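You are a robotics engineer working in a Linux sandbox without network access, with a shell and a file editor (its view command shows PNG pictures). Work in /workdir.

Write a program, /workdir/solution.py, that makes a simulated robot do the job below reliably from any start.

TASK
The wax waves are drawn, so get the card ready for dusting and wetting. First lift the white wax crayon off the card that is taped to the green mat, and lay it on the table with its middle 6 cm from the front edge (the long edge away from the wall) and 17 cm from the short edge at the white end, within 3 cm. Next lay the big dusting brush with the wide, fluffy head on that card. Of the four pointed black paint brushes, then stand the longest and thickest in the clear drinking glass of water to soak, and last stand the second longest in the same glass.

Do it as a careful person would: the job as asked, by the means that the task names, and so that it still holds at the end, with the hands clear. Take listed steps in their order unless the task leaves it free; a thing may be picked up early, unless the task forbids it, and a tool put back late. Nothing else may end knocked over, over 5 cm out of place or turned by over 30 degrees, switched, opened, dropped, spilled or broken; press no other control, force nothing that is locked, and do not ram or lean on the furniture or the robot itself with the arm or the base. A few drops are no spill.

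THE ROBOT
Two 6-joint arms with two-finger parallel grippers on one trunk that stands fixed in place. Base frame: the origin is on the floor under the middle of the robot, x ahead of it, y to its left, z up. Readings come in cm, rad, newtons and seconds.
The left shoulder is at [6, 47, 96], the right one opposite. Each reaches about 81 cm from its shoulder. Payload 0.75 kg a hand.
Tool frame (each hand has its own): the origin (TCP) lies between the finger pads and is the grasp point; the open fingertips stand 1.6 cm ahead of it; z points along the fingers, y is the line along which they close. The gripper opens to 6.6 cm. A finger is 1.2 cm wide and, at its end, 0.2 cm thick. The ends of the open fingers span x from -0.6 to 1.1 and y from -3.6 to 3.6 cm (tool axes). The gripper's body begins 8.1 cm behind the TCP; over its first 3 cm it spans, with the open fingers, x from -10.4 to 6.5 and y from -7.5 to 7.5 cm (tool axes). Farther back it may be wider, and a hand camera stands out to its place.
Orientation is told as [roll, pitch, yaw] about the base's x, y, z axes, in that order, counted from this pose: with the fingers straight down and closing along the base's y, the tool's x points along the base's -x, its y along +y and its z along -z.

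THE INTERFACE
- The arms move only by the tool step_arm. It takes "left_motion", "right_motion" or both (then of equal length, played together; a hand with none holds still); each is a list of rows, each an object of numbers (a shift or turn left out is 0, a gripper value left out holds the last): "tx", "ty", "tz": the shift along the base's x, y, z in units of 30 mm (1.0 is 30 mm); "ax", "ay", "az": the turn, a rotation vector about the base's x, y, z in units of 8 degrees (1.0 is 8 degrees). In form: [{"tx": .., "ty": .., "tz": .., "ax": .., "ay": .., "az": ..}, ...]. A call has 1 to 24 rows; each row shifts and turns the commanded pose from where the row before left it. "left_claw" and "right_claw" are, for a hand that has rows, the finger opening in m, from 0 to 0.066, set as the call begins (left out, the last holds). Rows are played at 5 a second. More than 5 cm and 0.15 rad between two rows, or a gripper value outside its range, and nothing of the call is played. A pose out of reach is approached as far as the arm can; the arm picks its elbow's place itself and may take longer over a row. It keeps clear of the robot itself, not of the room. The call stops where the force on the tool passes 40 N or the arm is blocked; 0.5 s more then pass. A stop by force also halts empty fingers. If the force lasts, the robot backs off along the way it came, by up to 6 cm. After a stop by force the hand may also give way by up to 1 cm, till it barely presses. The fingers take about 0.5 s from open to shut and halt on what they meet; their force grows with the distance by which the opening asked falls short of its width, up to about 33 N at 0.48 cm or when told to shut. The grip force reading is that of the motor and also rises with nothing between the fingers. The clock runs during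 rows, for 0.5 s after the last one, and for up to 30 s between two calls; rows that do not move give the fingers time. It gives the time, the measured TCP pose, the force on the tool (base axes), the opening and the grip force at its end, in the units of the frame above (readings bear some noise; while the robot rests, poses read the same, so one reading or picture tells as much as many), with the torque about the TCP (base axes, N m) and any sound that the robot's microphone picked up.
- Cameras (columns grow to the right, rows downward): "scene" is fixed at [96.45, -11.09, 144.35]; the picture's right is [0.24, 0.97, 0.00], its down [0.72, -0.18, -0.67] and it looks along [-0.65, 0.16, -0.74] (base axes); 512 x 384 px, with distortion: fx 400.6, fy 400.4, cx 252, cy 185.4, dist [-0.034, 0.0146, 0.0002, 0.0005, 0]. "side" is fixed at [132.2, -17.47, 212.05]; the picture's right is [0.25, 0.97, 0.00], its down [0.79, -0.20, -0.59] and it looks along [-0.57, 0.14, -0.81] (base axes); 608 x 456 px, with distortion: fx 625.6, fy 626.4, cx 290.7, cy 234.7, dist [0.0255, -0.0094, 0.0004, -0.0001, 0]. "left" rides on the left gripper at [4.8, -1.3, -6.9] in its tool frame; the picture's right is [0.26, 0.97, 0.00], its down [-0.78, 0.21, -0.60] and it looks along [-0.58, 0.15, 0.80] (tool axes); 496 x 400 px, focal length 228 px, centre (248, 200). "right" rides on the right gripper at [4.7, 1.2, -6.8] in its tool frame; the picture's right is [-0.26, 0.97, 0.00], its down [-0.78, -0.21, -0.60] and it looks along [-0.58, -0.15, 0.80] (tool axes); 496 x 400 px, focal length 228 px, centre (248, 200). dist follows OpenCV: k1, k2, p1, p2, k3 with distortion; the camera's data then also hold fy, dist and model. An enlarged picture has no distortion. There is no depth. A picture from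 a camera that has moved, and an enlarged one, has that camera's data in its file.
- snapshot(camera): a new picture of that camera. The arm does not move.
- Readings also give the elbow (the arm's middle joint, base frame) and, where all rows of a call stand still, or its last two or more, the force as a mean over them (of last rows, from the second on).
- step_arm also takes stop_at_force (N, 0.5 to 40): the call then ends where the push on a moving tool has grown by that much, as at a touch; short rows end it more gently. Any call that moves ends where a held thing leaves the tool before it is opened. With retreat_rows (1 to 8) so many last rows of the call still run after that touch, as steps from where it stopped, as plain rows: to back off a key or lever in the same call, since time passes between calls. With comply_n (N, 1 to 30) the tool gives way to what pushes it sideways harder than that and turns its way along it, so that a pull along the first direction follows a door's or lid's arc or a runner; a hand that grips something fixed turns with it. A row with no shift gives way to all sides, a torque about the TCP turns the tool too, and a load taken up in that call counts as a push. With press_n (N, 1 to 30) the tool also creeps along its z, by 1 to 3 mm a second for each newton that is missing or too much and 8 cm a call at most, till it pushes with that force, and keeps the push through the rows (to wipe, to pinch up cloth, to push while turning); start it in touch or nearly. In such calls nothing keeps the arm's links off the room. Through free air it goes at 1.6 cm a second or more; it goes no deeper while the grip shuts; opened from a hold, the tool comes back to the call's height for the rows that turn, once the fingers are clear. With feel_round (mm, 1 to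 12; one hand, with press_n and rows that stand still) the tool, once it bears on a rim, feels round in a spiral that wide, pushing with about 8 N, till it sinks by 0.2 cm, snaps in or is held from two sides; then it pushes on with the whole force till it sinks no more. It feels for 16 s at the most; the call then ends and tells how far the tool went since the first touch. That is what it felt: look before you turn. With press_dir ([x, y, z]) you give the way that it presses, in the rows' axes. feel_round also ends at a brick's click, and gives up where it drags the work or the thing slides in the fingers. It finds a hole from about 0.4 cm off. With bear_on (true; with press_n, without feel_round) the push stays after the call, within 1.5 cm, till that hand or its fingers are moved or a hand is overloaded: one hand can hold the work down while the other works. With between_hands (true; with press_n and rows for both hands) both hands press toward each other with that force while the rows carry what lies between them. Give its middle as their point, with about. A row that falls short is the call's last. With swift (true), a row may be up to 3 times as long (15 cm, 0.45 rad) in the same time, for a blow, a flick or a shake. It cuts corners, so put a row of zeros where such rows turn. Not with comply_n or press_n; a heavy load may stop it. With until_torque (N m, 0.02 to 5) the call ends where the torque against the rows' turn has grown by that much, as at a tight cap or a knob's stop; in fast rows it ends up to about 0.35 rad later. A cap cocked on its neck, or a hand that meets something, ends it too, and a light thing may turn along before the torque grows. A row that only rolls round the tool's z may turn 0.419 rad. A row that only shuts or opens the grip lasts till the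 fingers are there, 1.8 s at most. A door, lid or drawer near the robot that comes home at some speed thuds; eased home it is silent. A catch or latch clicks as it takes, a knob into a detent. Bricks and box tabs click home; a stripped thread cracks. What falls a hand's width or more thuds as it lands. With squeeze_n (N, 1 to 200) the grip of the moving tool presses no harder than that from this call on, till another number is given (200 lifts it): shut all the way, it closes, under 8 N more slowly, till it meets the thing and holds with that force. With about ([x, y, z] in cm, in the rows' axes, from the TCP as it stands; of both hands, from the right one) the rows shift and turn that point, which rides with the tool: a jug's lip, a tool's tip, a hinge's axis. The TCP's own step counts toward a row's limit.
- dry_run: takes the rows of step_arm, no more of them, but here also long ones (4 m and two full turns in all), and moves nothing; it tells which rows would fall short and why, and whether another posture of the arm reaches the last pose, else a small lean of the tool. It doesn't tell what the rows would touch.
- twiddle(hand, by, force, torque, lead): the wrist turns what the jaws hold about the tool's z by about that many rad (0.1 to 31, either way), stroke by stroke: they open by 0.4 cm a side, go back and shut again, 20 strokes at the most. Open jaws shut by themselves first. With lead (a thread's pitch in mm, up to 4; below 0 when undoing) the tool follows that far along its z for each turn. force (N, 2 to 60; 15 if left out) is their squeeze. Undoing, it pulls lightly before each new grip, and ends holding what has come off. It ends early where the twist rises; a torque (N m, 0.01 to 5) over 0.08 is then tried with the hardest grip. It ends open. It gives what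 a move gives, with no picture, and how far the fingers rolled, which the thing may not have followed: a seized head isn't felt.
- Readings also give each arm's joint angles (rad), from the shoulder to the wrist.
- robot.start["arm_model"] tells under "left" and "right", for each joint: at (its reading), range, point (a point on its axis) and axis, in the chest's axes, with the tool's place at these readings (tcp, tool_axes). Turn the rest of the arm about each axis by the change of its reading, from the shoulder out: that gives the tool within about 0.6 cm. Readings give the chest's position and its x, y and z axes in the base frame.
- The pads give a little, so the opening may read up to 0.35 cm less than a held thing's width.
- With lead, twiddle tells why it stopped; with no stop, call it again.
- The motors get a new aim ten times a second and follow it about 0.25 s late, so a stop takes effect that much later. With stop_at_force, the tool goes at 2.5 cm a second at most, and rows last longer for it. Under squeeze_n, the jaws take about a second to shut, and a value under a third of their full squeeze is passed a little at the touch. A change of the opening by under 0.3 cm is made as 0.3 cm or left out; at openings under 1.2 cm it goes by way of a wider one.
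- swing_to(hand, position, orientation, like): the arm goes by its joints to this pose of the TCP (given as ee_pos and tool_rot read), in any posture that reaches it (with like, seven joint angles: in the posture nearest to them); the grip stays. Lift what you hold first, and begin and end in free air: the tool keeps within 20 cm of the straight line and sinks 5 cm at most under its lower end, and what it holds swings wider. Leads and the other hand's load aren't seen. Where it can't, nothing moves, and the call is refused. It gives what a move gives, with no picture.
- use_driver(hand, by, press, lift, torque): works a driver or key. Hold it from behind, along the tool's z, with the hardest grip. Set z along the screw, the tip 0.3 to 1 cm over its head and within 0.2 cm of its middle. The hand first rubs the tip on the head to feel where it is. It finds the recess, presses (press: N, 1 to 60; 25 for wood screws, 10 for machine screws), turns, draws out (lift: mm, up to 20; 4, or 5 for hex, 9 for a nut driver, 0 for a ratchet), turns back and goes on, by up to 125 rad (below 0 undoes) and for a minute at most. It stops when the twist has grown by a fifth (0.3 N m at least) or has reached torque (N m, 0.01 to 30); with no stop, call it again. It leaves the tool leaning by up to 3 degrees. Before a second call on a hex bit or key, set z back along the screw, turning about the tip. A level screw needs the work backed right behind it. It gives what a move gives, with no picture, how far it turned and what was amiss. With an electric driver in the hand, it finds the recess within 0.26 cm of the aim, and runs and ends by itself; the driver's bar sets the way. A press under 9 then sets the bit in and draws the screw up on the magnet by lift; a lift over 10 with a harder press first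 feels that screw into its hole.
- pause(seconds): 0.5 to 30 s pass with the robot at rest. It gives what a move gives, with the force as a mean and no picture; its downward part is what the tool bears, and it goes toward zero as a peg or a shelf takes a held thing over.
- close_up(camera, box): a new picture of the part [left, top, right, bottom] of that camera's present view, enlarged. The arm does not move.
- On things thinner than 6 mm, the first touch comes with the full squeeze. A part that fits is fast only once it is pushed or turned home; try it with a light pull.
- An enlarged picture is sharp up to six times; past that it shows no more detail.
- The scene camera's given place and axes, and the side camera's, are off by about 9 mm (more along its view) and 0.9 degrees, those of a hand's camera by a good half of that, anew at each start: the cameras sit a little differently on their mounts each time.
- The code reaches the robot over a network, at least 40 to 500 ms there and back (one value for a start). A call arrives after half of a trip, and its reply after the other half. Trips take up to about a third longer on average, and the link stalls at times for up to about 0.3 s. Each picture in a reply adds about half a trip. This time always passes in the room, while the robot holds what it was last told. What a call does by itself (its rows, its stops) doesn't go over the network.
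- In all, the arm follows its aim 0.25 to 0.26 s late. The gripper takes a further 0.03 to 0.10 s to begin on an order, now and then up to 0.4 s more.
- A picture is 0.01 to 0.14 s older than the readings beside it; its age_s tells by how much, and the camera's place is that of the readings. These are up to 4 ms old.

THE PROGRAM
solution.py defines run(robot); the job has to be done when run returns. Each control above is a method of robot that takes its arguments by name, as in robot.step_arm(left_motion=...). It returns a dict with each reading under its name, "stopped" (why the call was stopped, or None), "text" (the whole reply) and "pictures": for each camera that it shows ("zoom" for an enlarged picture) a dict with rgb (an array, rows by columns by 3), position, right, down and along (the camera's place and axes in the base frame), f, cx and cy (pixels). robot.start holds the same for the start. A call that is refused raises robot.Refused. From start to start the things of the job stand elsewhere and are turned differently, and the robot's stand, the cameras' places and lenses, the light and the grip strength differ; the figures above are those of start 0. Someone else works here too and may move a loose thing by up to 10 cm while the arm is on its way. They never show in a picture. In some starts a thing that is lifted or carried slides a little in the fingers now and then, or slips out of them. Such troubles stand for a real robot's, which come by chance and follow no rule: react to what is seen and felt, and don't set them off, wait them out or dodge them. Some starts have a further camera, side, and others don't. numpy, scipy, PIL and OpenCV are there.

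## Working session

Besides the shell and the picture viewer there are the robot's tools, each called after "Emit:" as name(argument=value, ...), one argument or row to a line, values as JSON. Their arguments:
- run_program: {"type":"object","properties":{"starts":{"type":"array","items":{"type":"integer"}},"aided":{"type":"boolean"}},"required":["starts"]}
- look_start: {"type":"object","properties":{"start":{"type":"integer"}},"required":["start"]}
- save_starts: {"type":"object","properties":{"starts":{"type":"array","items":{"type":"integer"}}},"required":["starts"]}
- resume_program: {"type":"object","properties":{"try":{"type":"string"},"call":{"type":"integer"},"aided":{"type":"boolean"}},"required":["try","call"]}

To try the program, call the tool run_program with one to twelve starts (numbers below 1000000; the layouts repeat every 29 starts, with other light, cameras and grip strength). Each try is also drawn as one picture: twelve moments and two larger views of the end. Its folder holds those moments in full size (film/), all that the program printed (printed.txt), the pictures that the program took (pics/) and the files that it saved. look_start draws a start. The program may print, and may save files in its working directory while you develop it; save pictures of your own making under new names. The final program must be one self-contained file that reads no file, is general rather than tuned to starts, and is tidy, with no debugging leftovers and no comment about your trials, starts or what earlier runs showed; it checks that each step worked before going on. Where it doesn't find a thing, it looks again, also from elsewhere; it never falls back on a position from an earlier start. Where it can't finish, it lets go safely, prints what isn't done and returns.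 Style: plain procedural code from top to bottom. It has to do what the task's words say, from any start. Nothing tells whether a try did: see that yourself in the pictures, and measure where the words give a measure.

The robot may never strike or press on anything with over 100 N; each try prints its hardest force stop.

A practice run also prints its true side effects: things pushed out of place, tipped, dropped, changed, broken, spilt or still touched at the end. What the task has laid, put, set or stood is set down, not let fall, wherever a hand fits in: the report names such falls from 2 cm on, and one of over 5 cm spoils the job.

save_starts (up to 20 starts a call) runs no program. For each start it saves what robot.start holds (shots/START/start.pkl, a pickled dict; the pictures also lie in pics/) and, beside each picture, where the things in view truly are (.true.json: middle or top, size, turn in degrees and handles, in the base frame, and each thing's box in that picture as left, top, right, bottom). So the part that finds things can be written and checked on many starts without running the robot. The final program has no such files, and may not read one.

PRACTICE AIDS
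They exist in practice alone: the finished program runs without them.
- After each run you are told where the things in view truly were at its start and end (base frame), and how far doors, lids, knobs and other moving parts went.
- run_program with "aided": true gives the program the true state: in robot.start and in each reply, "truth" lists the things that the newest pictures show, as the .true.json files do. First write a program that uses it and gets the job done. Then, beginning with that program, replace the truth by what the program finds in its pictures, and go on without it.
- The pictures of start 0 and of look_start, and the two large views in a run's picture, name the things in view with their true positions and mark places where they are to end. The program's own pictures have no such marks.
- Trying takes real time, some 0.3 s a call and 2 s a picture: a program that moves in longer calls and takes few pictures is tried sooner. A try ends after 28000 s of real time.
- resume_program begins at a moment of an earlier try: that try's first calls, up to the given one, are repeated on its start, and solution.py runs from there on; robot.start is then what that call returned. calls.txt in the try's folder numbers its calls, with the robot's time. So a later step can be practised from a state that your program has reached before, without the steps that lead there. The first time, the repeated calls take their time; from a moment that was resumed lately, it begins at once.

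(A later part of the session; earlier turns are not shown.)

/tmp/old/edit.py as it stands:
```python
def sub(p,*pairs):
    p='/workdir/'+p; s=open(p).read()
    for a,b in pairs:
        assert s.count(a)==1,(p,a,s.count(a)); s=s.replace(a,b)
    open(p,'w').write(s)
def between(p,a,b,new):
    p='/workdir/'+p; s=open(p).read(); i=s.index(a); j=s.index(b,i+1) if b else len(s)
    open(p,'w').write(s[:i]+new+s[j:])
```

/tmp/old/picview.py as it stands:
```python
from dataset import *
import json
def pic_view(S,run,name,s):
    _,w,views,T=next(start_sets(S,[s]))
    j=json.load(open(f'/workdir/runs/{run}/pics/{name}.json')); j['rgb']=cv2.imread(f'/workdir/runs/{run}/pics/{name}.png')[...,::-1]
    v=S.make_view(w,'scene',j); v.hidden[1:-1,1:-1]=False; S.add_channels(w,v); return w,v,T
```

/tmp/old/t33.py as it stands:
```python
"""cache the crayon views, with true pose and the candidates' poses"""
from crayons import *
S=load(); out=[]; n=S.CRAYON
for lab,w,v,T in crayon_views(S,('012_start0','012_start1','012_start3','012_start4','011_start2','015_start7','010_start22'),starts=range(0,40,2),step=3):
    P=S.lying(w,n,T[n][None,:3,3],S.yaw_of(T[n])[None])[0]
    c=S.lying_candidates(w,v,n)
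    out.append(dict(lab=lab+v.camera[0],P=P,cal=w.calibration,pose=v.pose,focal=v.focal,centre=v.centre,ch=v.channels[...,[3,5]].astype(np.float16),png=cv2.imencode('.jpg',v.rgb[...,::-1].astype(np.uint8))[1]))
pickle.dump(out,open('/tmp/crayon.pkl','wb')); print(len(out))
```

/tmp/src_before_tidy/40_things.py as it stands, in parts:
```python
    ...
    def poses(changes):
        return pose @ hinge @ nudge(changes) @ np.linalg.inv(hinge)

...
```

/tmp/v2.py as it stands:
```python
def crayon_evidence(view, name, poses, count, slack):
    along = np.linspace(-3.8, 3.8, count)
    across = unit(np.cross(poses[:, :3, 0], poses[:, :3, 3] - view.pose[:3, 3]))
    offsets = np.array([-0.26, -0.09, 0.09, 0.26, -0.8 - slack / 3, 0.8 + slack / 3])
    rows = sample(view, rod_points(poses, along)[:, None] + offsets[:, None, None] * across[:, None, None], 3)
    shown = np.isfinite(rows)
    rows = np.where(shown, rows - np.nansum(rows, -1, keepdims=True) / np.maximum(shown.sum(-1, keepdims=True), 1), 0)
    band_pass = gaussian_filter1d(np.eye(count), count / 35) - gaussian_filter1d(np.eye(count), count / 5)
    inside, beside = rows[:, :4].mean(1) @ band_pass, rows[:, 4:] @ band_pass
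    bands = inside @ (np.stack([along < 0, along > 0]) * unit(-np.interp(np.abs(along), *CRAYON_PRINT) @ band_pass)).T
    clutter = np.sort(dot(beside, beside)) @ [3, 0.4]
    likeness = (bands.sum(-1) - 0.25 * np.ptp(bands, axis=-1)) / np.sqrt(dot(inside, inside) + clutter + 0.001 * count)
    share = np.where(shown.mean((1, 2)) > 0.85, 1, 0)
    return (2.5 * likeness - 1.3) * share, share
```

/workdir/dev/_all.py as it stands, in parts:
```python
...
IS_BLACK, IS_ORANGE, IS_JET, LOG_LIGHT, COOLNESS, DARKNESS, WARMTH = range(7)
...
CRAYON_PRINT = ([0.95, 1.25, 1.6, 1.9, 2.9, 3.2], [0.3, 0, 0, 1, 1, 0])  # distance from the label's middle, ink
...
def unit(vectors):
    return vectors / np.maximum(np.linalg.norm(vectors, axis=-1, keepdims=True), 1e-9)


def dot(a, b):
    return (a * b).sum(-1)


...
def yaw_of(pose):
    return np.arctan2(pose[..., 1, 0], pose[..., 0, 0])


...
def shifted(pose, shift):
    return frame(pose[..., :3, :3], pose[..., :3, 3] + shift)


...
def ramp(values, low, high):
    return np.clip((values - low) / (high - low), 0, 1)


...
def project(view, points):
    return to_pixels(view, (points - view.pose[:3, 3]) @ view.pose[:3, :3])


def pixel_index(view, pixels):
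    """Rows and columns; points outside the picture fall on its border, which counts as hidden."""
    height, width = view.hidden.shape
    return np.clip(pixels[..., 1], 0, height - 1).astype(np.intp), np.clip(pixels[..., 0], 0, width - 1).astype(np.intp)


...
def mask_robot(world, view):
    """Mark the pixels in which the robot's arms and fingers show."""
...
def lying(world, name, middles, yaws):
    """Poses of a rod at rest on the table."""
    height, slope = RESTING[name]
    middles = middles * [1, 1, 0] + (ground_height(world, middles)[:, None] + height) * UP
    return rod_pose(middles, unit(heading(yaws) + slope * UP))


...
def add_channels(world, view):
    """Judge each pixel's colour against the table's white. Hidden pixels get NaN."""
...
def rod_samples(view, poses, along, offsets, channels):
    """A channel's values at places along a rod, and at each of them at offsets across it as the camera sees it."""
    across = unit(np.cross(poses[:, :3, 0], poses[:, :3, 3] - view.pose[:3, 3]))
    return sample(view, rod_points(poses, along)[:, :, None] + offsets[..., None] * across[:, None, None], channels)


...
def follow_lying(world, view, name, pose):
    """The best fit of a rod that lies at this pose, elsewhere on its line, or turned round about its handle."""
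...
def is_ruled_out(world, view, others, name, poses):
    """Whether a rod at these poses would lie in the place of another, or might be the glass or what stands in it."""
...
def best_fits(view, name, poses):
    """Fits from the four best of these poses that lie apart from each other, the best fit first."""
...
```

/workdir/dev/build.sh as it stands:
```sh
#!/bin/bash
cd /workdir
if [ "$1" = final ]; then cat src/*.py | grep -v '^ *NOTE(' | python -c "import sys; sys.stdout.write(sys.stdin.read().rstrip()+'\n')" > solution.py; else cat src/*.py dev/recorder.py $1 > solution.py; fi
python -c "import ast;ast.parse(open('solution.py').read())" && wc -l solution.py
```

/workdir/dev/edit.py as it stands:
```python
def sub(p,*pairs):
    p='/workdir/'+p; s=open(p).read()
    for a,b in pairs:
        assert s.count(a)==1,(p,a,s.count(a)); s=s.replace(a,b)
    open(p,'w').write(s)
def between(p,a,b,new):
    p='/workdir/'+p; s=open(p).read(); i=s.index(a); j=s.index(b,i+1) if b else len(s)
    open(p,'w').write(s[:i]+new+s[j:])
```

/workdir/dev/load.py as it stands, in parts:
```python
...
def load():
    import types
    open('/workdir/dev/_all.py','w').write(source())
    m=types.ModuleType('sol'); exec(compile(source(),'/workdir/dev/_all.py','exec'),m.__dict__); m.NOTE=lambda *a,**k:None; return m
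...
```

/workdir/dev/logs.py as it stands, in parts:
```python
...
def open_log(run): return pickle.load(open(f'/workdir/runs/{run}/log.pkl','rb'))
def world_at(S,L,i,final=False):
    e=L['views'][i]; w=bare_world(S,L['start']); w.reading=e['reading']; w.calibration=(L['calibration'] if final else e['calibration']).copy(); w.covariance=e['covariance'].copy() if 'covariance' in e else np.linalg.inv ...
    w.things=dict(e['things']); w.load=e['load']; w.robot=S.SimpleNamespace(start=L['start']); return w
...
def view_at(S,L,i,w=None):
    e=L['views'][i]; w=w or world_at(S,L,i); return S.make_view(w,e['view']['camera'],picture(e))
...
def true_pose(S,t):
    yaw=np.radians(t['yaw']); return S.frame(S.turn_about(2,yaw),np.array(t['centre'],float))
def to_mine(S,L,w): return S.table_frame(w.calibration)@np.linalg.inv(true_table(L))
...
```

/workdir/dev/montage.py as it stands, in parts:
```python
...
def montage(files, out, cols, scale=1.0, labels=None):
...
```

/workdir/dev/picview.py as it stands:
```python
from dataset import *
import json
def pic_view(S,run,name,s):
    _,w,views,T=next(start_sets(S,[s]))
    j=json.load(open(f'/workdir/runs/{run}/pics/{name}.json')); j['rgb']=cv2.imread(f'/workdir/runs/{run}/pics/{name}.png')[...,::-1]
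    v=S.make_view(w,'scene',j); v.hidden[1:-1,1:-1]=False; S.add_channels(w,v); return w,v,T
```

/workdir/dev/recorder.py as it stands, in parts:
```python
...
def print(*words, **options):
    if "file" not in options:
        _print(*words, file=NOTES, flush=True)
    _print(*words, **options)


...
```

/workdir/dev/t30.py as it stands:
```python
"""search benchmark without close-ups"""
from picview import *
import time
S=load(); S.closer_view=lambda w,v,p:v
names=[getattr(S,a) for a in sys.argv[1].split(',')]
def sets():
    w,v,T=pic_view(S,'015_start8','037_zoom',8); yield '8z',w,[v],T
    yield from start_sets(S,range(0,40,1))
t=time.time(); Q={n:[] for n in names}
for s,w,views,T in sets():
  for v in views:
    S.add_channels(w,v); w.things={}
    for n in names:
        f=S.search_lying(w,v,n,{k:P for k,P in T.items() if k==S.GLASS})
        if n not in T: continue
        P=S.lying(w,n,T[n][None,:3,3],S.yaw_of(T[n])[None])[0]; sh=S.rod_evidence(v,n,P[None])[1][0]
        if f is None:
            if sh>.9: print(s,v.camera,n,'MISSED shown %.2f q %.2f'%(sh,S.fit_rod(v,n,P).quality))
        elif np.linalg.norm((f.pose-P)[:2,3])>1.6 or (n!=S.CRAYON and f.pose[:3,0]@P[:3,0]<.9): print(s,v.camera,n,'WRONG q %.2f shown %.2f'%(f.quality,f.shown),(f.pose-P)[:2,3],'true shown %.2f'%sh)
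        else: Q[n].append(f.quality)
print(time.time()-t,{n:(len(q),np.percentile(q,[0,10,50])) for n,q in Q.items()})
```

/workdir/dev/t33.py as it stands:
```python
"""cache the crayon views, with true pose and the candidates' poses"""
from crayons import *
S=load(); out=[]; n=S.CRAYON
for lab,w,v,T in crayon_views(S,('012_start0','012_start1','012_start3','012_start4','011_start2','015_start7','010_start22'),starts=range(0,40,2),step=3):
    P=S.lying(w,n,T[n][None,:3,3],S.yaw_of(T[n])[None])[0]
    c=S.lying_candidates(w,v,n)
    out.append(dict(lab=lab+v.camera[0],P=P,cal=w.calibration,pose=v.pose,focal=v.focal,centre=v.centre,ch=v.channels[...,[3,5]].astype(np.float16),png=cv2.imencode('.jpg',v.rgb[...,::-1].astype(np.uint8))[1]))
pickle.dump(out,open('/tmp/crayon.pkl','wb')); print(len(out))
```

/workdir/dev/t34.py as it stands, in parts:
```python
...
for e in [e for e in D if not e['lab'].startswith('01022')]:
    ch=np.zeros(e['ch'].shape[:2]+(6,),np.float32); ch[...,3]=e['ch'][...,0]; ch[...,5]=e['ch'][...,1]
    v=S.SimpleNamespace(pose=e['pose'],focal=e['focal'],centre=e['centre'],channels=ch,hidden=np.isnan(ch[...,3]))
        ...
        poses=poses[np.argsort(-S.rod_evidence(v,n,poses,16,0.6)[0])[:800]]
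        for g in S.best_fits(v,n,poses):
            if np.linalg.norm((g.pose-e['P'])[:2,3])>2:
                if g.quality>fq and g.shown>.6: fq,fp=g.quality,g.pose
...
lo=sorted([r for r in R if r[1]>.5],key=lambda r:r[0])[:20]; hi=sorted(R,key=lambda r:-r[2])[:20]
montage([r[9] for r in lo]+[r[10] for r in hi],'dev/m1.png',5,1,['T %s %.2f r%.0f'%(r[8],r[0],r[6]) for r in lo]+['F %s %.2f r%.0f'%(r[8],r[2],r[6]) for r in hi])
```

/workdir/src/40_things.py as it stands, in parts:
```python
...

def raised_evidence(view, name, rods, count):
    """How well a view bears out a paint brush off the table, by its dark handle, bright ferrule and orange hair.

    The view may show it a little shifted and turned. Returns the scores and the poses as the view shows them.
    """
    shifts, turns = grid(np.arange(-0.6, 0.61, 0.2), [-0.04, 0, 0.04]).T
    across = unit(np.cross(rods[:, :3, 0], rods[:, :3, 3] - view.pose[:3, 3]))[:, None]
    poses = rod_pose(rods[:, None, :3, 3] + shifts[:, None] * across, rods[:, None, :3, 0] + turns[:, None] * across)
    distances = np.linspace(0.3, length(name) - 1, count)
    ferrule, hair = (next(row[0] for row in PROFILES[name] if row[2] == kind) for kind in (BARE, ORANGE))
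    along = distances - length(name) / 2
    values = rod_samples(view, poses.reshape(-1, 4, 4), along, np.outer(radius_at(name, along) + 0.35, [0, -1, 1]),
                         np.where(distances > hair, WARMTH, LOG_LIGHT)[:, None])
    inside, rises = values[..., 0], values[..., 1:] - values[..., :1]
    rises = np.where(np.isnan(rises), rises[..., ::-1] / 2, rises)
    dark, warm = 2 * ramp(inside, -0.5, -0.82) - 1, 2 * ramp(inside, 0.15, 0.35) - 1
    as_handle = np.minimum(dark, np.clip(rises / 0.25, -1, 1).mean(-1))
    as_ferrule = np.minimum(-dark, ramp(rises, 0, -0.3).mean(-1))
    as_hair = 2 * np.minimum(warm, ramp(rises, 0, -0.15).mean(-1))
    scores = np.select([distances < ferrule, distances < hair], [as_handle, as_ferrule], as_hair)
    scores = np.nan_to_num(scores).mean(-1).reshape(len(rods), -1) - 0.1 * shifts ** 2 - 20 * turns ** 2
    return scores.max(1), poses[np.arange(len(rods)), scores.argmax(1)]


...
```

```bash
cd /workdir && cat src/30_cam.py
```

```text
# ---------------------------------------------------------------- pictures

def given_pose(picture):
    return frame(np.array([picture["right"], picture["down"], picture["along"]]).T, picture["position"])


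def camera_pose(world, view, errors):
    pose = view.given @ nudge(errors[:6])
    return pose if view.camera == "scene" else arm_correction(world.arms[view.camera], errors, view.angles) @ pose


def to_pixels(view, local):
    return view.centre + view.focal * local[..., :2] / np.maximum(local[..., 2:], 1e-3)


def project(view, points):
    return to_pixels(view, (points - view.pose[:3, 3]) @ view.pose[:3, :3])


def pixel_index(view, pixels):
    """Rows and columns; points outside the picture fall on its border, which counts as hidden."""
    height, width = view.hidden.shape
    return np.clip(pixels[..., 1], 0, height - 1).astype(np.intp), np.clip(pixels[..., 0], 0, width - 1).astype(np.intp)


def is_visible(view, points):
    return ~view.hidden[pixel_index(view, project(view, points))]


def colours_at(view, points):
    """The picture's colours at these points, NaN where they are hidden."""
    index = pixel_index(view, project(view, points))
    return np.where(view.hidden[index][..., None], np.nan, view.rgb[index])


def mask_robot(world, view):
    """Mark the pixels in which the robot's arms and fingers show."""
    hidden = np.ones(view.rgb.shape[:2], np.uint8)
    hidden[1:-1, 1:-1] = 0
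    ring = heading(np.linspace(0, 2 * np.pi, 12, endpoint=False))
    for hand in HANDS:
        parts = arm_parts(world.arms[hand], tool_pose(world, hand), opening(world, hand))
        for balls in parts[:2] if hand == view.camera else parts:
            centres = seen_from(view.pose, balls[:, :3])
            across = unit(np.cross(centres, [0.0, 1.0, 0.0]))
            rims = ring[:, :1, None] * across + ring[:, 1:2, None] * unit(np.cross(centres, across))
            points = (centres + rims * (balls[:, 3:] + (0.15 if hand == view.camera else 0.4))).reshape(-1, 3)
            points = points[points[:, 2] > 0.3]
            if len(points):
                pixels = np.clip(to_pixels(view, points), -2e4, 2e4).astype(np.int32)
                cv2.fillConvexPoly(hidden, cv2.convexHull(pixels), 1)
    view.hidden = hidden > 0


def place_view(world, view, wobble=np.zeros(6)):
    view.pose, view.wobble = camera_pose(world, view, errors_of(world, view.camera)) @ nudge(wobble), wobble
    mask_robot(world, view)


def make_view(world, camera, picture):
    view = SimpleNamespace(camera=camera, rgb=picture["rgb"].astype(np.float32), given=given_pose(picture),
                           focal=picture["f"], centre=np.array([picture["cx"], picture["cy"]]),
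                           angles=None if camera == "scene" else read_angles(world, camera))
    place_view(world, view)
    return view


def take_view(world, camera, points=None):
    """A new picture without distortion, enlarged round these points."""
    first = world.robot.start["pictures"][camera]
    size = np.array(first["rgb"].shape[1::-1])
    low, span = np.zeros(2), size
    if points is not None:
        pose = given_pose(first) if camera == "scene" else tool_pose(world, camera) @ world.arms[camera].mount
        local = seen_from(pose @ nudge(errors_of(world, camera)[:6]), points)
        pixels = np.clip([first["cx"], first["cy"]] + first["f"] * local[:, :2] / np.maximum(local[:, 2:], 1), 0, size)
        span = size * np.clip((np.ptp(pixels, axis=0) / size).max(), 0.25, 1)
        low = np.clip((pixels.min(0) + pixels.max(0) - span) / 2, 0, size - span)
    reply = world.robot.close_up(camera=camera, box=[int(value) for value in (*low, *(low + span))])
    return make_view(world, camera, reply["pictures"]["zoom"])


# ---------------------------------------------------------------- the table and the calibration

def table_frame(site):
    """Origin at the white end's front corner, x along the front edge, y toward the wall."""
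    return frame(turn_about(2, site[3]), site[:3])


def mat_frame(site):
    return table_frame(site) @ frame(turn_about(2, site[6]), [site[4], site[5], 0])


def mat_numbers(site, mat):
    """The mat's place and turn on the table."""
    pose = np.linalg.inv(table_frame(site)) @ mat
    return np.r_[pose[:2, 3], yaw_of(pose)]


def on_table(world, *places):
    return carry(table_frame(world.calibration), np.array(places, float))


def find_mat(view, height):
    """The green mat's pose, at the height near this one at which it has its true size, or None."""
    cells = grid(np.arange(10, 110, 0.2), np.arange(-60, 60, 0.2), [height])
    top = cv2.blur(np.nan_to_num(colours_at(view, cells)).reshape(500, 600, 3), (3, 3)) + 10
    green = (top[..., 1] > 1.3 * top[..., 0]) & (top[..., 1] > 0.95 * top[..., 2])
    for bridge in (3, 25):
        closed = cv2.morphologyEx(green.astype(np.uint8), cv2.MORPH_CLOSE, np.ones((bridge, bridge)))
        for outline in cv2.findContours(closed, cv2.RETR_EXTERNAL, cv2.CHAIN_APPROX_SIMPLE)[0]:
            corners = cv2.boxPoints(cv2.minAreaRect(outline))[:, ::-1] * 0.2 + cells[0, :2]
            sides = sorted([corners[1] - corners[0], corners[2] - corners[1]], key=np.linalg.norm)
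            scales = np.linalg.norm(sides, axis=1) / MAT_SIZE
            if np.all(np.abs(scales - 1) < 0.2) and abs(scales[0] - scales[1]) < 0.1:
                eye = view.pose[:3, 3]
                middle = eye + (np.r_[corners.mean(0), height] - eye) / scales.mean()
                return frame(turn_about(2, np.arctan2(sides[0][1], sides[0][0])), middle)
    return None


def find_site(view):
    """A first estimate of the mat and of the white end's edges round it, or None."""
    mat = find_mat(view, USUAL_TABLE_HEIGHT)
    if mat is None:
        return None
    ways = heading(np.radians(np.arange(360)))[:, None, None]
    distances = np.arange(6, 55, 0.25)
    points = mat[:3, 3] + distances[:, None, None] * ways + np.linspace(-20, 20, 31)[:, None] * np.cross(UP, ways)
    light = np.log(colours_at(view, points)[..., 2] + 10)
    light[np.all(np.abs(seen_from(mat, points)[..., :2]) < np.add(MAT_SIZE, 0.8) / 2, -1)] = np.nan
    drops = light[:, :-3] - light[:, 3:]
    share = (drops > 0.2).sum(-1) / np.maximum(np.isfinite(drops).sum(-1), 12)
    first = np.argmax(share > 0.5, 1)[:, None] + np.arange(4)
    near = np.take_along_axis(share, np.minimum(first, share.shape[1] - 1), 1)
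    strength = near.sum(1) * (share > 0.5).any(1)
    edge = distances[0] + 0.25 * (dot(first, near) / np.maximum(near.sum(1), 1e-9) + 1.5)
    dark, short, front = (np.arange(360) + np.array([[0], [180], [270]])) % 360
    fits = (np.abs(edge[dark] + edge[short] - WHITE_END[0]) < 4) & (-dot(mat[:3, 3], ways[front, 0, 0]) > edge[front])
    scores = fits * strength[dark] * strength[short] * strength[front]
    best = np.argmax(scores)
    if scores[best] == 0:
        return None
    corner = mat[:3, 3] + (edge[best] - WHITE_END[0]) * ways[best, 0, 0] + edge[front[best]] * ways[front[best], 0, 0]
    table = np.r_[corner, np.radians(best)]
    return np.r_[table, mat_numbers(table, mat)]


def edge_marks(start, end, spacing):
    """Pairs of close points along an edge that has its brighter side on the right."""
    start, end = np.array(start, float), np.array(end, float)
    shares = np.linspace(0.06, 0.94, spacing)[:, None, None] + np.array([[0], [1e-3]])
    return start + shares * (end - start)


def site_marks(site, eye):
    """Marks on the mat's outline and on those table edges whose side face is turned away from the eye."""
    marks = []
    corners = np.array([[-1, -1, 0], [1, -1, 0], [1, 1, 0], [-1, 1, 0]]) * np.r_[MAT_SIZE, 0] / 2
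    for start, end in zip(corners, np.roll(corners, -1, 0)):
        height = MAT_THICKNESS * (np.cross(end - start, eye[0] - start)[2] > 0)
        marks.append(carry(mat_frame(site), edge_marks(start + height * UP, end + height * UP, 24)))
    table = table_frame(site)
    marks.append(carry(table, edge_marks([WHITE_END[0], 34, 0], [WHITE_END[0], 0, 0], 36)))
    if eye[1][1] > 0:
        marks.append(carry(table, edge_marks([WHITE_END[0], 0, 0], [0, 0, 0], 50)))
    if eye[1][0] > 0:
        marks.append(carry(table, edge_marks([0, 0, 0], [0, 55, 0], 50)))
    return np.concatenate(marks)


def finger_marks(width):
    outline = FINGER_OUTLINE + [0, width / 2, 0]
    marks = np.concatenate([edge_marks(outline[k], outline[k + 1], count) for k, count in ((0, 10), (2, 4), (3, 10))])
    return np.concatenate([marks, marks[:, ::-1] * [1, -1, 1]])


def mark_pixels(view, marks):
    """Where marks given in the camera's axes show, and the direction toward their brighter side."""
    pixels = to_pixels(view, marks)
    along = unit(pixels[..., 1, :] - pixels[..., 0, :])
    return pixels[..., 0, :], np.stack([-along[..., 1], along[..., 0]], -1)


def nearest_edges(light, pixels, normals, reach):
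    """How far from each mark the strongest rise in brightness within reach lies, and whether it is a clear one."""
    steps = np.arange(-reach - 2, reach + 2.1, 0.5)
    line = pixels[:, None] + steps[:, None] * normals[:, None] - 0.5
    profile = map_coordinates(light, [line[..., 1], line[..., 0]], order=1, mode="nearest")
    rise = gaussian_filter1d(profile, 1.5, order=1)[:, 3:-3] / profile.max(1, keepdims=True)
    peak = rise[:, 1:-1].argmax(1)
    before, top, after = np.take_along_axis(rise, peak[:, None] + np.arange(3), 1).T
    offset = steps[peak + 4] + 0.25 * np.clip((before - after) / np.minimum(before - 2 * top + after, -1e-9), -2, 2)
    return offset, (top > 0.03) & (top >= np.maximum(before, after))


def search_edges(light, hidden_at, pixels, normals, jacobian, spread):
    """Among the changes that the spread allows, the one that lays the marks best on rises in brightness."""
    steps = np.arange(-90, 91)
    line = pixels[:, None] + steps[:, None] * normals[:, None]
    profile = np.log(map_coordinates(light, [line[..., 1] - 0.5, line[..., 0] - 0.5], order=1, mode="nearest"))
    random, root = np.random.default_rng(0), np.linalg.cholesky(spread)
    trials = np.zeros((1, len(spread)))
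    for scale, blur in ((1.2, 4), (0.5, 3), (0.3, 2.5), (0.15, 2), (0.08, 1.5)):
        rise = np.clip(gaussian_filter1d(profile, blur, order=1) * blur, 0, 0.22)
        rise = np.where(hidden_at(line), 0.08, rise)
        trials = with_variants(random, trials, 4000, scale)
        offsets = np.clip(np.rint(trials @ (jacobian @ root).T) + 90, 0, 180).astype(np.intp)
        trials = trials[np.argsort(0.02 * dot(trials, trials) - rise[np.arange(len(pixels)), offsets].sum(1))[:40]]
    return root @ trials[0]


def calibrate(world, view, hidden, used, marks_at, wobble):
    """Fit marks to the picture's edges and, if they fit well, update the calibration as a Kalman filter does.

    marks_at(values) gives the marks in the camera's axes for the used numbers of the calibration
    followed by this picture's own wobble. Returns that wobble, or None.
    """
    def hidden_at(pixels):
        return hidden[pixel_index(view, pixels)]

    known = world.covariance[np.ix_(used, used)]
    prior, spread = np.r_[world.calibration[used], np.zeros(6)], block_diag(known, np.diag(wobble ** 2))
    certainty, light = np.linalg.inv(spread), cv2.GaussianBlur(view.rgb[..., 0] + view.rgb[..., 2] + 20, (0, 0), 0.8)
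    values = prior
    for reach in (None, 6, 4, 3, 2):
        pixels, normals = mark_pixels(view, marks_at(values))
        shown = ~hidden_at(pixels)
        if shown.sum() < 40:
            return None
        pixels, normals = pixels[shown], normals[shown]
        jacobian = slopes(lambda trial: dot(to_pixels(view, marks_at(trial)[shown, 0]), normals), values)
        if reach is None:
            values = prior + search_edges(light, hidden_at, pixels, normals, jacobian, spread)
            continue
        offsets, clear = nearest_edges(light, pixels, normals, reach)
        change = np.zeros(len(values))
        for _ in range(4):
            weighted = jacobian.T * clear / (1 + ((offsets - jacobian @ change) / (0.3 * reach)) ** 2)
            posterior = np.linalg.inv(certainty + weighted @ jacobian)
            change = posterior @ (weighted @ offsets + certainty @ (prior - values))
        values = values + change
    matched = clear & (np.abs(offsets - jacobian @ change) < 1.2)
    NOTE(world, '  calibrate', view.camera, int(matched.sum()), len(matched), (values - prior) @ certainty @ (values - prior), quiet=matched.mean() >= 0.8 and (values - prior) @ certainty @ (values - prior) < 25)
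    if matched.mean() < 0.8 or (values - prior) @ certainty @ (values - prior) > 40:
        return None
    gain = world.covariance[:, used] @ np.linalg.inv(known)
    world.calibration = world.calibration + gain @ (values - prior)[:-6]
    world.covariance = world.covariance - gain @ (known - posterior[:-6, :-6]) @ gain.T
    return values[-6:]


def calibrate_on_fingers(world, view):
    """Learn how the hand camera sits on its mount from the outline of the fingers."""
    mount, marks = world.arms[view.camera].mount, finger_marks(opening(world, view.camera))
    wobble = calibrate(world, view, np.zeros_like(view.hidden), ERRORS[view.camera][:6],
                       lambda values: seen_from(mount @ nudge(values[:6]) @ nudge(values[6:]), marks),
                       np.array([0.05] * 3 + [0.001] * 3))
    place_view(world, view)
    return wobble is not None


def calibrate_on_site(world, view):
    """Learn where the camera and its arm truly are from the edges of the mat and the table."""
    eye = [seen_from(pose(world.calibration), view.pose[None, :3, 3])[0] for pose in (mat_frame, table_frame)]

    def marks_at(values):
        return seen_from(camera_pose(world, view, values[len(SITE):-6]) @ nudge(values[-6:]), site_marks(values, eye))

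    wobble = calibrate(world, view, view.hidden, np.r_[SITE, ERRORS[view.camera]], marks_at,
                       np.array([0.02] * 3 + [0.0003] * 3 if view.camera == "scene" else [0.15] * 3 + [0.003] * 3))
    if wobble is not None:
        place_view(world, view, wobble)
    return wobble is not None
```

```bash
cd /workdir && export OPENBLAS_NUM_THREADS=1 && cat dev/crayons.py && cat > dev/t46.py <<'E'
"""t46.py run from to: crayon strips at the true pose"""
from logs import *
S=load(); L=open_log(sys.argv[1]); n=S.CRAYON; ims=[]; labs=[]
def strip(v,P):
    ac=S.unit(np.cross(P[:3,0],P[:3,3]-v.pose[:3,3]))
    a,b=np.meshgrid(np.arange(-6,6,.03),np.arange(-2,2,.03)); pts=P[:3,3]+a[...,None]*P[:3,0]+b[...,None]*ac
    return np.clip(v.rgb[S.pixel_index(v,S.project(v,pts))][...,::-1]*1.2,0,255).astype(np.uint8)
for i in range(int(sys.argv[2]),int(sys.argv[3])):
    e=L['views'][i]; w=world_at(S,L,i); v=view_at(S,L,i,w); v.pose=e['view']['pose']; S.mask_robot(w,v); S.add_channels(w,v)
    t=e['truth'].get('white wax crayon')
    if not t: continue
    P=to_mine(S,L,w)@true_pose(S,t); P=S.lying(w,n,P[None,:3,3],S.yaw_of(P)[None])[0]; f=S.follow_lying(w,v,n,P)
    ims.append(strip(v,P)); labs.append('%d %s q%.2f s%.1f'%(i,v.camera,f.quality,f.shown))
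montage(ims,'dev/m1.png',3,1,labs)
E
python dev/t46.py 022_start30 20 38
```

```text
"""cache of views that show the crayon"""
from picview import *
def crayon_views(S,runs,starts=range(0,40,3),step=1):
    for s,w,views,T in start_sets(S,starts):
        for v in views:
            if S.CRAYON in T: S.add_channels(w,v); yield '%d'%s,w,v,T
    for run in runs:
        L=open_log(run)
        for i,e in enumerate(L['views']):
            if i<11 or (i>30 and i%step) or (e['load'] and e['load'].name==S.CRAYON) or 'white wax crayon' not in e['truth']: continue
            w=world_at(S,L,i); v=view_at(S,L,i,w); v.pose=e['view']['pose']; S.mask_robot(w,v); M=to_mine(S,L,w); S.add_channels(w,v)
            yield run[:3]+run[9:]+'/%d'%i,w,v,{NAMES[n]:M@true_pose(S,t) for n,t in e['truth'].items() if n in NAMES}
```

View /workdir/dev/m1.png

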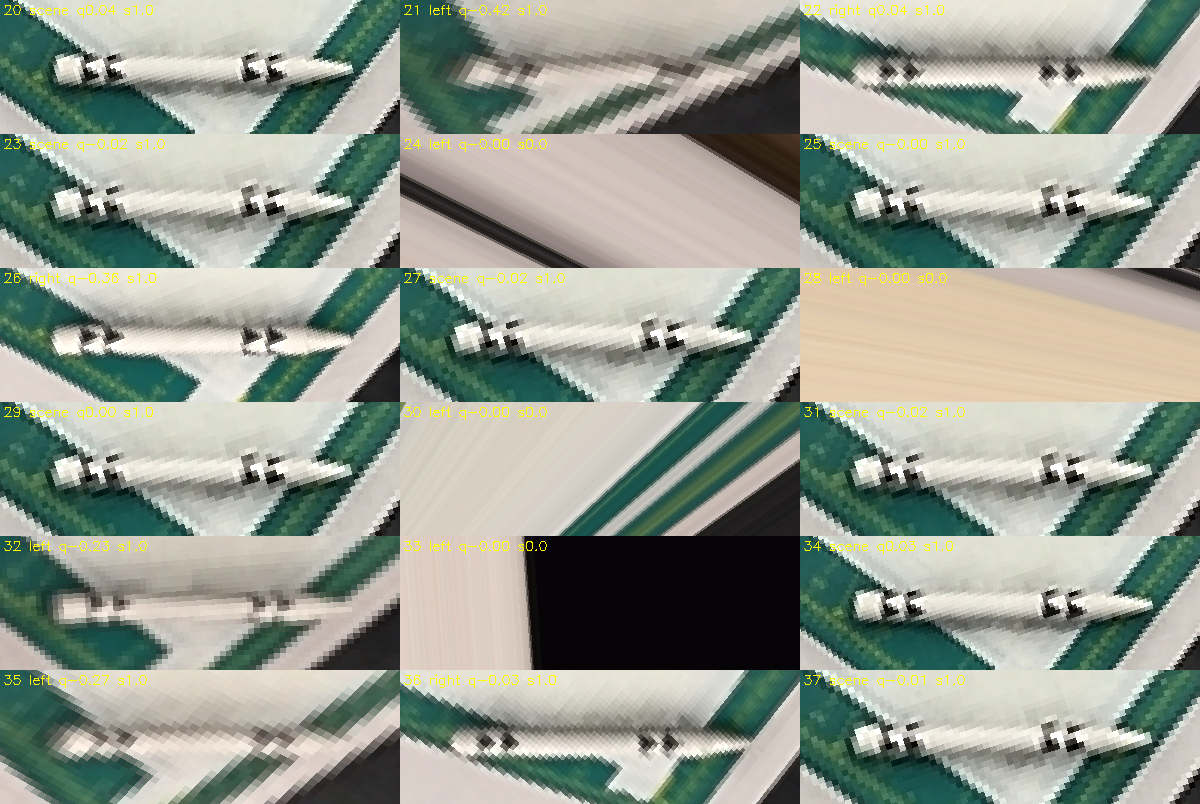

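```bash
cd /workdir && export OPENBLAS_NUM_THREADS=1 && python - <<'E'
import sys; sys.path.insert(0,'dev')
from edit import *
sub('dev/t33.py',("[3,5]","[3,4,5]"),("('012_start0','012_start1','012_start3','012_start4','011_start2','015_start7','010_start22'),starts=range(0,40,2),step=3","('022_start30','012_start0','012_start1','021_start27','012_start4','011_start2','015_start7','020_start24'),starts=range(0,40,3),step=4"))
sub('dev/t34.py',("ch[...,3]=e['ch'][...,0]; ch[...,5]=e['ch'][...,1]","ch[...,3:6]=e['ch']"))
E
time python dev/t33.py && time python dev/t34.py
```

```text
254
n 176 time 148.5508439540863
true q [-1.19 -0.4  -0.02  0.05  0.69  0.83]  found [-1.   -1.   -1.   -1.    0.66  0.82]
false q [0.18 0.33 0.5  0.54 0.58 0.74]
far 148 q [-1.19 -0.03  0.69] along [0.31 0.7  1.04 2.85] across [0.08 0.37 0.87] yaw [1.02 4.07 4.97]
near 28 q [0.55 0.63 0.69] along [0.35 0.54 1.14 1.35] across [0.09 0.22 0.37] yaw [0.65 4.63 5.  ]
real	0m21.291s
user	0m18.807s
sys	0m2.339s

real	2m29.158s
user	2m11.536s
sys	0m17.566s
```

View /workdir/dev/m1.png

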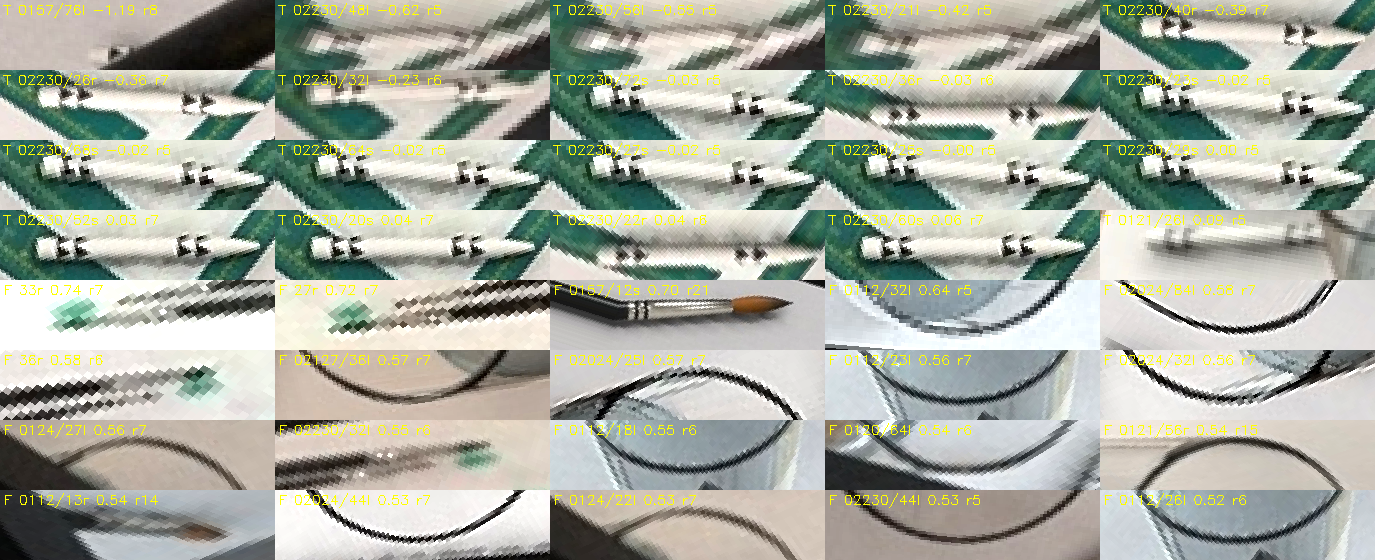

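```bash
cd /workdir && export OPENBLAS_NUM_THREADS=1 && cat > dev/v1.py <<'E'
def crayon_evidence(view, poses, count, slack):
    along, aside = np.linspace(-3.8, 3.8, count), 0.8 + slack / 3
    offsets = np.array([-0.26, -0.09, 0.09, 0.26, -aside, aside])
    rows, cool = (np.swapaxes(rod_samples(view, poses, along, offsets, c), 1, 2) for c in (LOG_LIGHT, COOLNESS))
    share = np.where(np.isfinite(rows).mean((1, 2)) > 0.85, 1, 0)
    weights = np.nan_to_num(np.maximum(ramp(cool, 0.3, 0.1), (np.abs(offsets) < 0.5)[:, None]))
    rows = np.nan_to_num(rows)
    light = dot(rows, weights)[..., None] / np.maximum(weights.sum(-1, keepdims=True), 1)
    rows = (rows - light) * weights
    ends = np.minimum(rows[:, :4, along < -3.45].mean((1, 2)), rows[:, :4, along > 3.45].mean((1, 2))) - rows[:, :4, np.abs(along) < 1.2].mean((1, 2))
    band_pass = gaussian_filter1d(np.eye(count), count / 35) - gaussian_filter1d(np.eye(count), count / 5)
    rows = rows @ band_pass
    inside, beside = rows[:, :4].mean(1), rows[:, 4:]
    bands = inside @ (np.stack([along < 0, along > 0]) * unit(-np.interp(np.abs(along), *CRAYON_PRINT) @ band_pass)).T
    clutter = np.sort(dot(beside, beside)) @ [3, 0.4]
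    likeness = (bands.sum(-1) - 0.25 * np.ptp(bands, axis=-1)) / np.sqrt(dot(inside, inside) + clutter + 0.001 * count)
    too_dark = ramp(light[:, :4, 0].mean(1), -0.55, -1.0) + ramp(inside.std(1), 0.2, 0.4) + ramp(ends, -0.25, -0.7)
    green = ramp(np.nan_to_num(cool[:, 1:3]).mean(1).max(-1), 0.35, 0.8)
    return (2.5 * likeness - 1.42 - too_dark - green) * share, share
E
time python dev/t34.py dev/v1.py
```

```text
n 176 time 243.5369894504547
true q [-1.66  0.11  0.24  0.62  0.75  0.84]  found [-1.   -1.   -1.   -1.    0.7   0.82]
false q [0.21 0.38 0.5  0.55 0.58 0.7 ]
far 148 q [-1.66  0.19  0.77] along [0.34 0.72 1.03 1.25] across [0.08 0.32 0.45] yaw [0.96 2.91 8.23]
near 28 q [0.55 0.63 0.69] along [0.35 0.54 1.14 1.35] across [0.09 0.22 0.37] yaw [0.65 4.63 5.  ]
real	4m4.331s
user	3m37.189s
sys	0m26.978s
```

View /workdir/dev/m1.png

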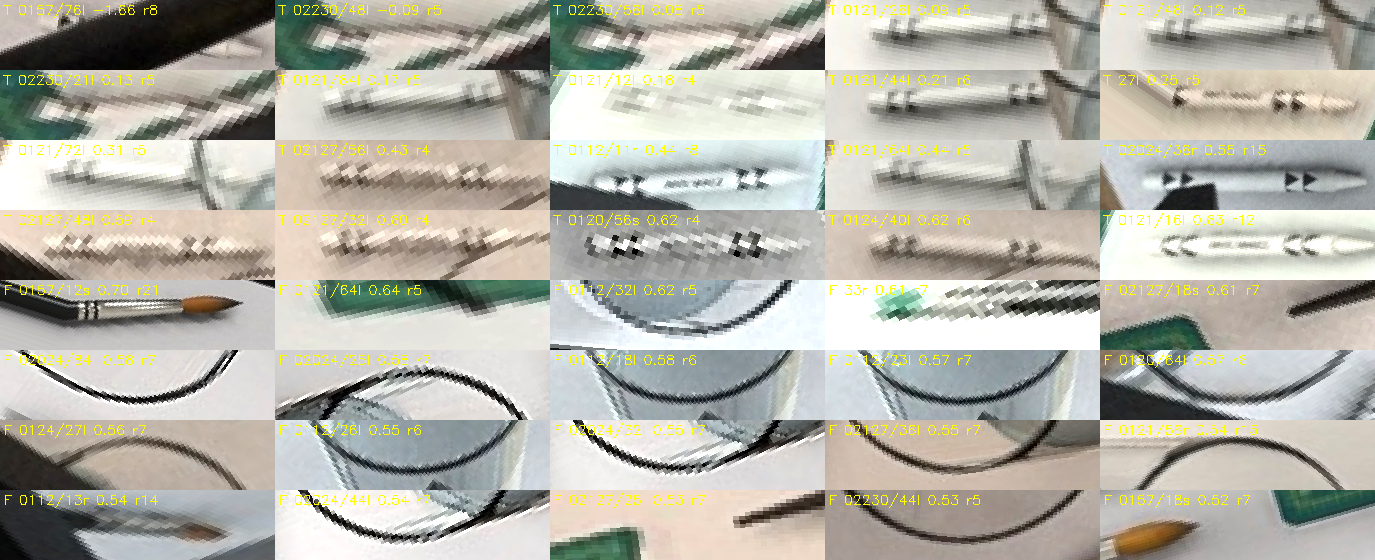

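```bash
cd /workdir && export OPENBLAS_NUM_THREADS=1 && python - <<'E'
import sys; sys.path.insert(0,'dev')
from edit import *
sub('dev/t33.py',("P=P,cal","P=P,T=T,cal"))
sub('dev/t34.py',("        for g in S.best_fits(v,n,poses):\n","        others={k:(S.shifted(P,[0,0,-4.6]) if k=='glass' and P[2,3]>e['cal'][2]+2 else P) for k,P in e['T'].items() if k not in (n,S.THIN)}\n        for g in S.best_fits(v,n,poses[~S.is_ruled_out(w,v,others,n,poses)]):\n            if S.is_ruled_out(w,v,others,n,g.pose[None])[0]: continue\n"),
("'dev/m1.png',5","'dev/%s.png'%(sys.argv[2] if len(sys.argv)>2 else 'm1'),5"))
s=open('dev/v1.py').read()
open('dev/v2.py','w').write(s.replace("    likeness =","    skew = (rows[:, :2] - rows[:, 2:4]).mean(1)\n    clutter = clutter + 0.3 * dot(skew, skew)\n    likeness =").replace("1.42","1.38"))
E
python dev/t33.py; (python dev/t34.py dev/v1.py m1 > dev/o1.txt 2>&1 &); python dev/t34.py dev/v2.py m2; sleep 15; cat dev/o1.txt
```

```text
254
n 175 time 260.0823564529419
true q [-1.67  0.07  0.25  0.53  0.71  0.79]  found [-1.   -1.   -1.   -1.    0.61  0.77]
false q [-1.    0.11  0.25  0.32  0.37  0.5 ]
far 147 q [-1.67  0.13  0.71] along [0.32 0.7  1.02 1.33] across [0.1  0.31 0.51] yaw [0.6  1.6  7.98]
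near 28 q [0.48 0.54 0.62] along [0.36 0.54 1.1  1.33] across [0.11 0.24 0.27] yaw [0.27 1.71 3.63]
n 176 time 259.6688344478607
true q [-1.66  0.11  0.24  0.62  0.75  0.84]  found [-1.   -1.   -1.   -1.    0.7   0.82]
false q [-1.    0.25  0.42  0.48  0.53  0.64]
far 148 q [-1.66  0.19  0.77] along [0.34 0.72 1.03 1.25] across [0.08 0.32 0.45] yaw [0.96 2.91 8.23]
near 28 q [0.55 0.63 0.69] along [0.35 0.54 1.14 1.35] across [0.09 0.22 0.37] yaw [0.65 4.63 5.  ]
```

View /workdir/dev/m2.png

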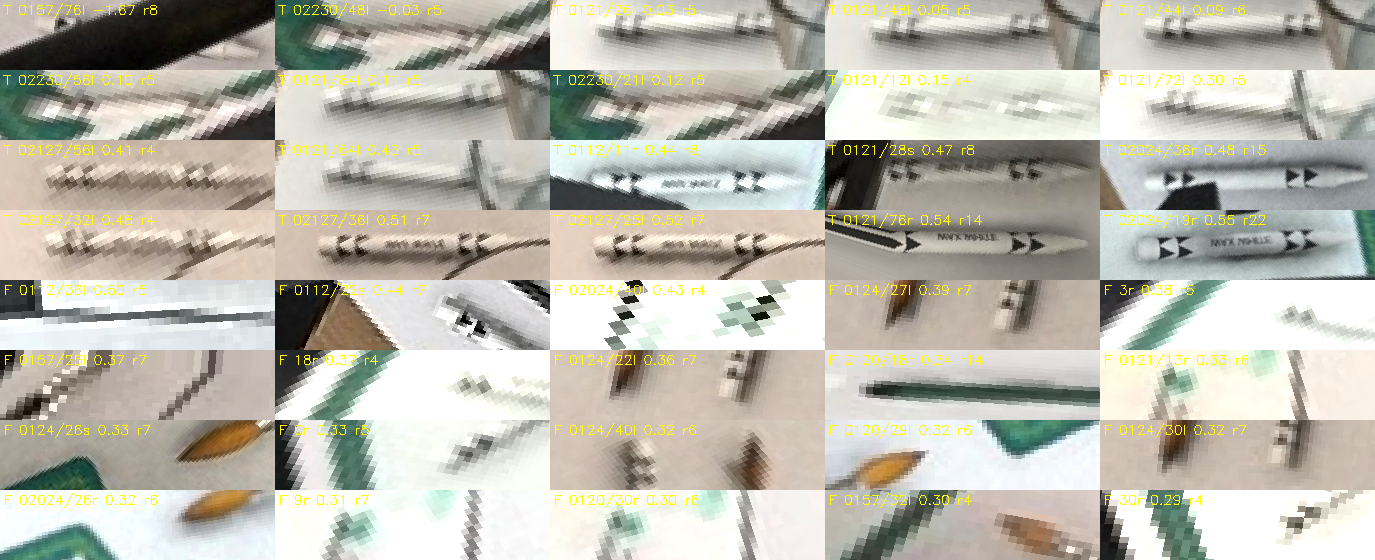

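```bash
cd /workdir && export OPENBLAS_NUM_THREADS=1 && python - <<'E'
import sys; sys.path.insert(0,'dev')
from edit import *
between('src/40_things.py','def crayon_evidence(','def raised_evidence(','''def print_likeness(rows, along):
    """How well four rows along the crayon show its two printed bands alike, with no marks in two rows beside it."""
    count = len(along)
    band_pass = gaussian_filter1d(np.eye(count), count / 35) - gaussian_filter1d(np.eye(count), count / 5)
    rows, pattern = rows @ band_pass, unit(-np.interp(np.abs(along), *CRAYON_PRINT) @ band_pass)
    inside, skew, beside = rows[:, :4].mean(1), (rows[:, :2] - rows[:, 2:4]).mean(1), rows[:, 4:]
    bands = inside @ (np.stack([along < 0, along > 0]) * pattern).T
    clutter = np.sort(dot(beside, beside)) @ [3, 0.4] + 0.3 * dot(skew, skew) + 0.001 * count
    likeness = (bands.sum(-1) - 0.25 * np.ptp(bands, axis=-1)) / np.sqrt(dot(inside, inside) + clutter)
    return 2.5 * likeness - 1.35 - ramp(inside.std(1), 0.2, 0.4)


def crayon_evidence(view, poses, count, slack):
    """The evidence for the crayon, which is white on white but for its print. The mat's green may lie beside it."""
    along, aside = np.linspace(-3.8, 3.8, count), 0.8 + slack / 3
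    offsets = np.array([-0.26, -0.09, 0.09, 0.26, -aside, aside])
    light, cool = (rod_samples(view, poses, along, offsets, channel).swapaxes(1, 2) for channel in (LOG_LIGHT, COOLNESS))
    share = np.where(np.isfinite(light).mean((1, 2)) > 0.85, 1, 0)
    weights = np.nan_to_num(np.maximum(ramp(cool, 0.3, 0.1), np.abs(offsets[:, None]) < aside))
    levels = np.nansum(light * weights, -1) / np.maximum(weights.sum(-1), 1)
    rows = np.nan_to_num(light - levels[..., None]) * weights
    butt, middle, tip = (rows[:, :4, part].mean((1, 2)) for part in (along < -3.45, np.abs(along) < 1.2, along > 3.45))
    too_dark = ramp(levels[:, :4].mean(1), -0.55, -1.0) + ramp(middle - np.minimum(butt, tip), 0.25, 0.7)
    too_green = ramp(np.nan_to_num(cool[:, 1:3]).mean(1).max(-1), 0.35, 0.8)
    return (print_likeness(rows, along) - too_dark - too_green) * share, share


''')
E
awk 'length>120' src/*.py; (python dev/t30.py CRAYON > dev/o1.txt 2>&1 &); python dev/t34.py; sleep 5; cat dev/o1.txt
```

```text
        NOTE(world, "leg", hand, "off", (tool_pose(world, hand) - target)[:3, 3], "turn", np.degrees(turn_between(target, tool_pose(world, hand))), quiet=np.abs((tool_pose(world, hand) - target)[:3, 3]).max() < 1.0)
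    NOTE(world, '  calibrate', view.camera, int(matched.sum()), len(matched), (values - prior) @ certainty @ (values - prior), quiet=matched.mean() >= 0.8 and (values - prior) @ certainty @ (values - prior) < 25)
    light, cool = (rod_samples(view, poses, along, offsets, channel).swapaxes(1, 2) for channel in (LOG_LIGHT, COOLNESS))
    NOTE(world, "  standing", view.camera, fit=SimpleNamespace(pose=rods[best], quality=scores[best], shown=1), name=name)
        NOTE(world, "hold", slides[best], swings[best], scores[best], fit=SimpleNamespace(pose=tool @ holds[best], quality=0, shown=0), name=load.name, quiet=count == 30, rods=tool @ holds, scores=scores, best=best)
    NOTE(world, "shut", hand, "off", (tool_pose(world, hand) - pose)[:3, 3], opening(world, hand), width, world.reading[hand + "_grip_force"])
n 174 time 256.4562602043152
true q [-1.64  0.1   0.28  0.58  0.74  0.82]  found [-1.   -1.   -1.   -1.    0.65  0.8 ]
false q [-1.    0.16  0.3   0.36  0.4   0.53]
far 146 q [-1.64  0.16  0.74] along [0.32 0.71 1.02 1.33] across [0.1  0.3  0.51] yaw [0.6  1.6  7.98]
near 28 q [0.5  0.58 0.65] along [0.31 0.54 1.1  1.33] across [0.11 0.24 0.27] yaw [0.27 1.7  3.63]
6 right white crayon MISSED shown 1.00 q 0.83
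27 left white crayon MISSED shown 1.00 q -0.00
38 left white crayon MISSED shown 1.00 q -0.00
123.00465607643127 {'white crayon': (80, array([0.62, 0.77, 0.9 ]))}
```

```bash
cd /workdir && python - <<'E'
import sys; sys.path.insert(0,'dev')
from edit import *
sub('src/40_things.py',("light, cool = (rod_samples(view, poses, along, offsets, channel).swapaxes(1, 2) for channel in (LOG_LIGHT, COOLNESS))","light, cool = (rod_samples(view, poses, along, offsets, kind).swapaxes(1, 2) for kind in (LOG_LIGHT, COOLNESS))"))
E
dev/build.sh
```

```text
1772 solution.py
```

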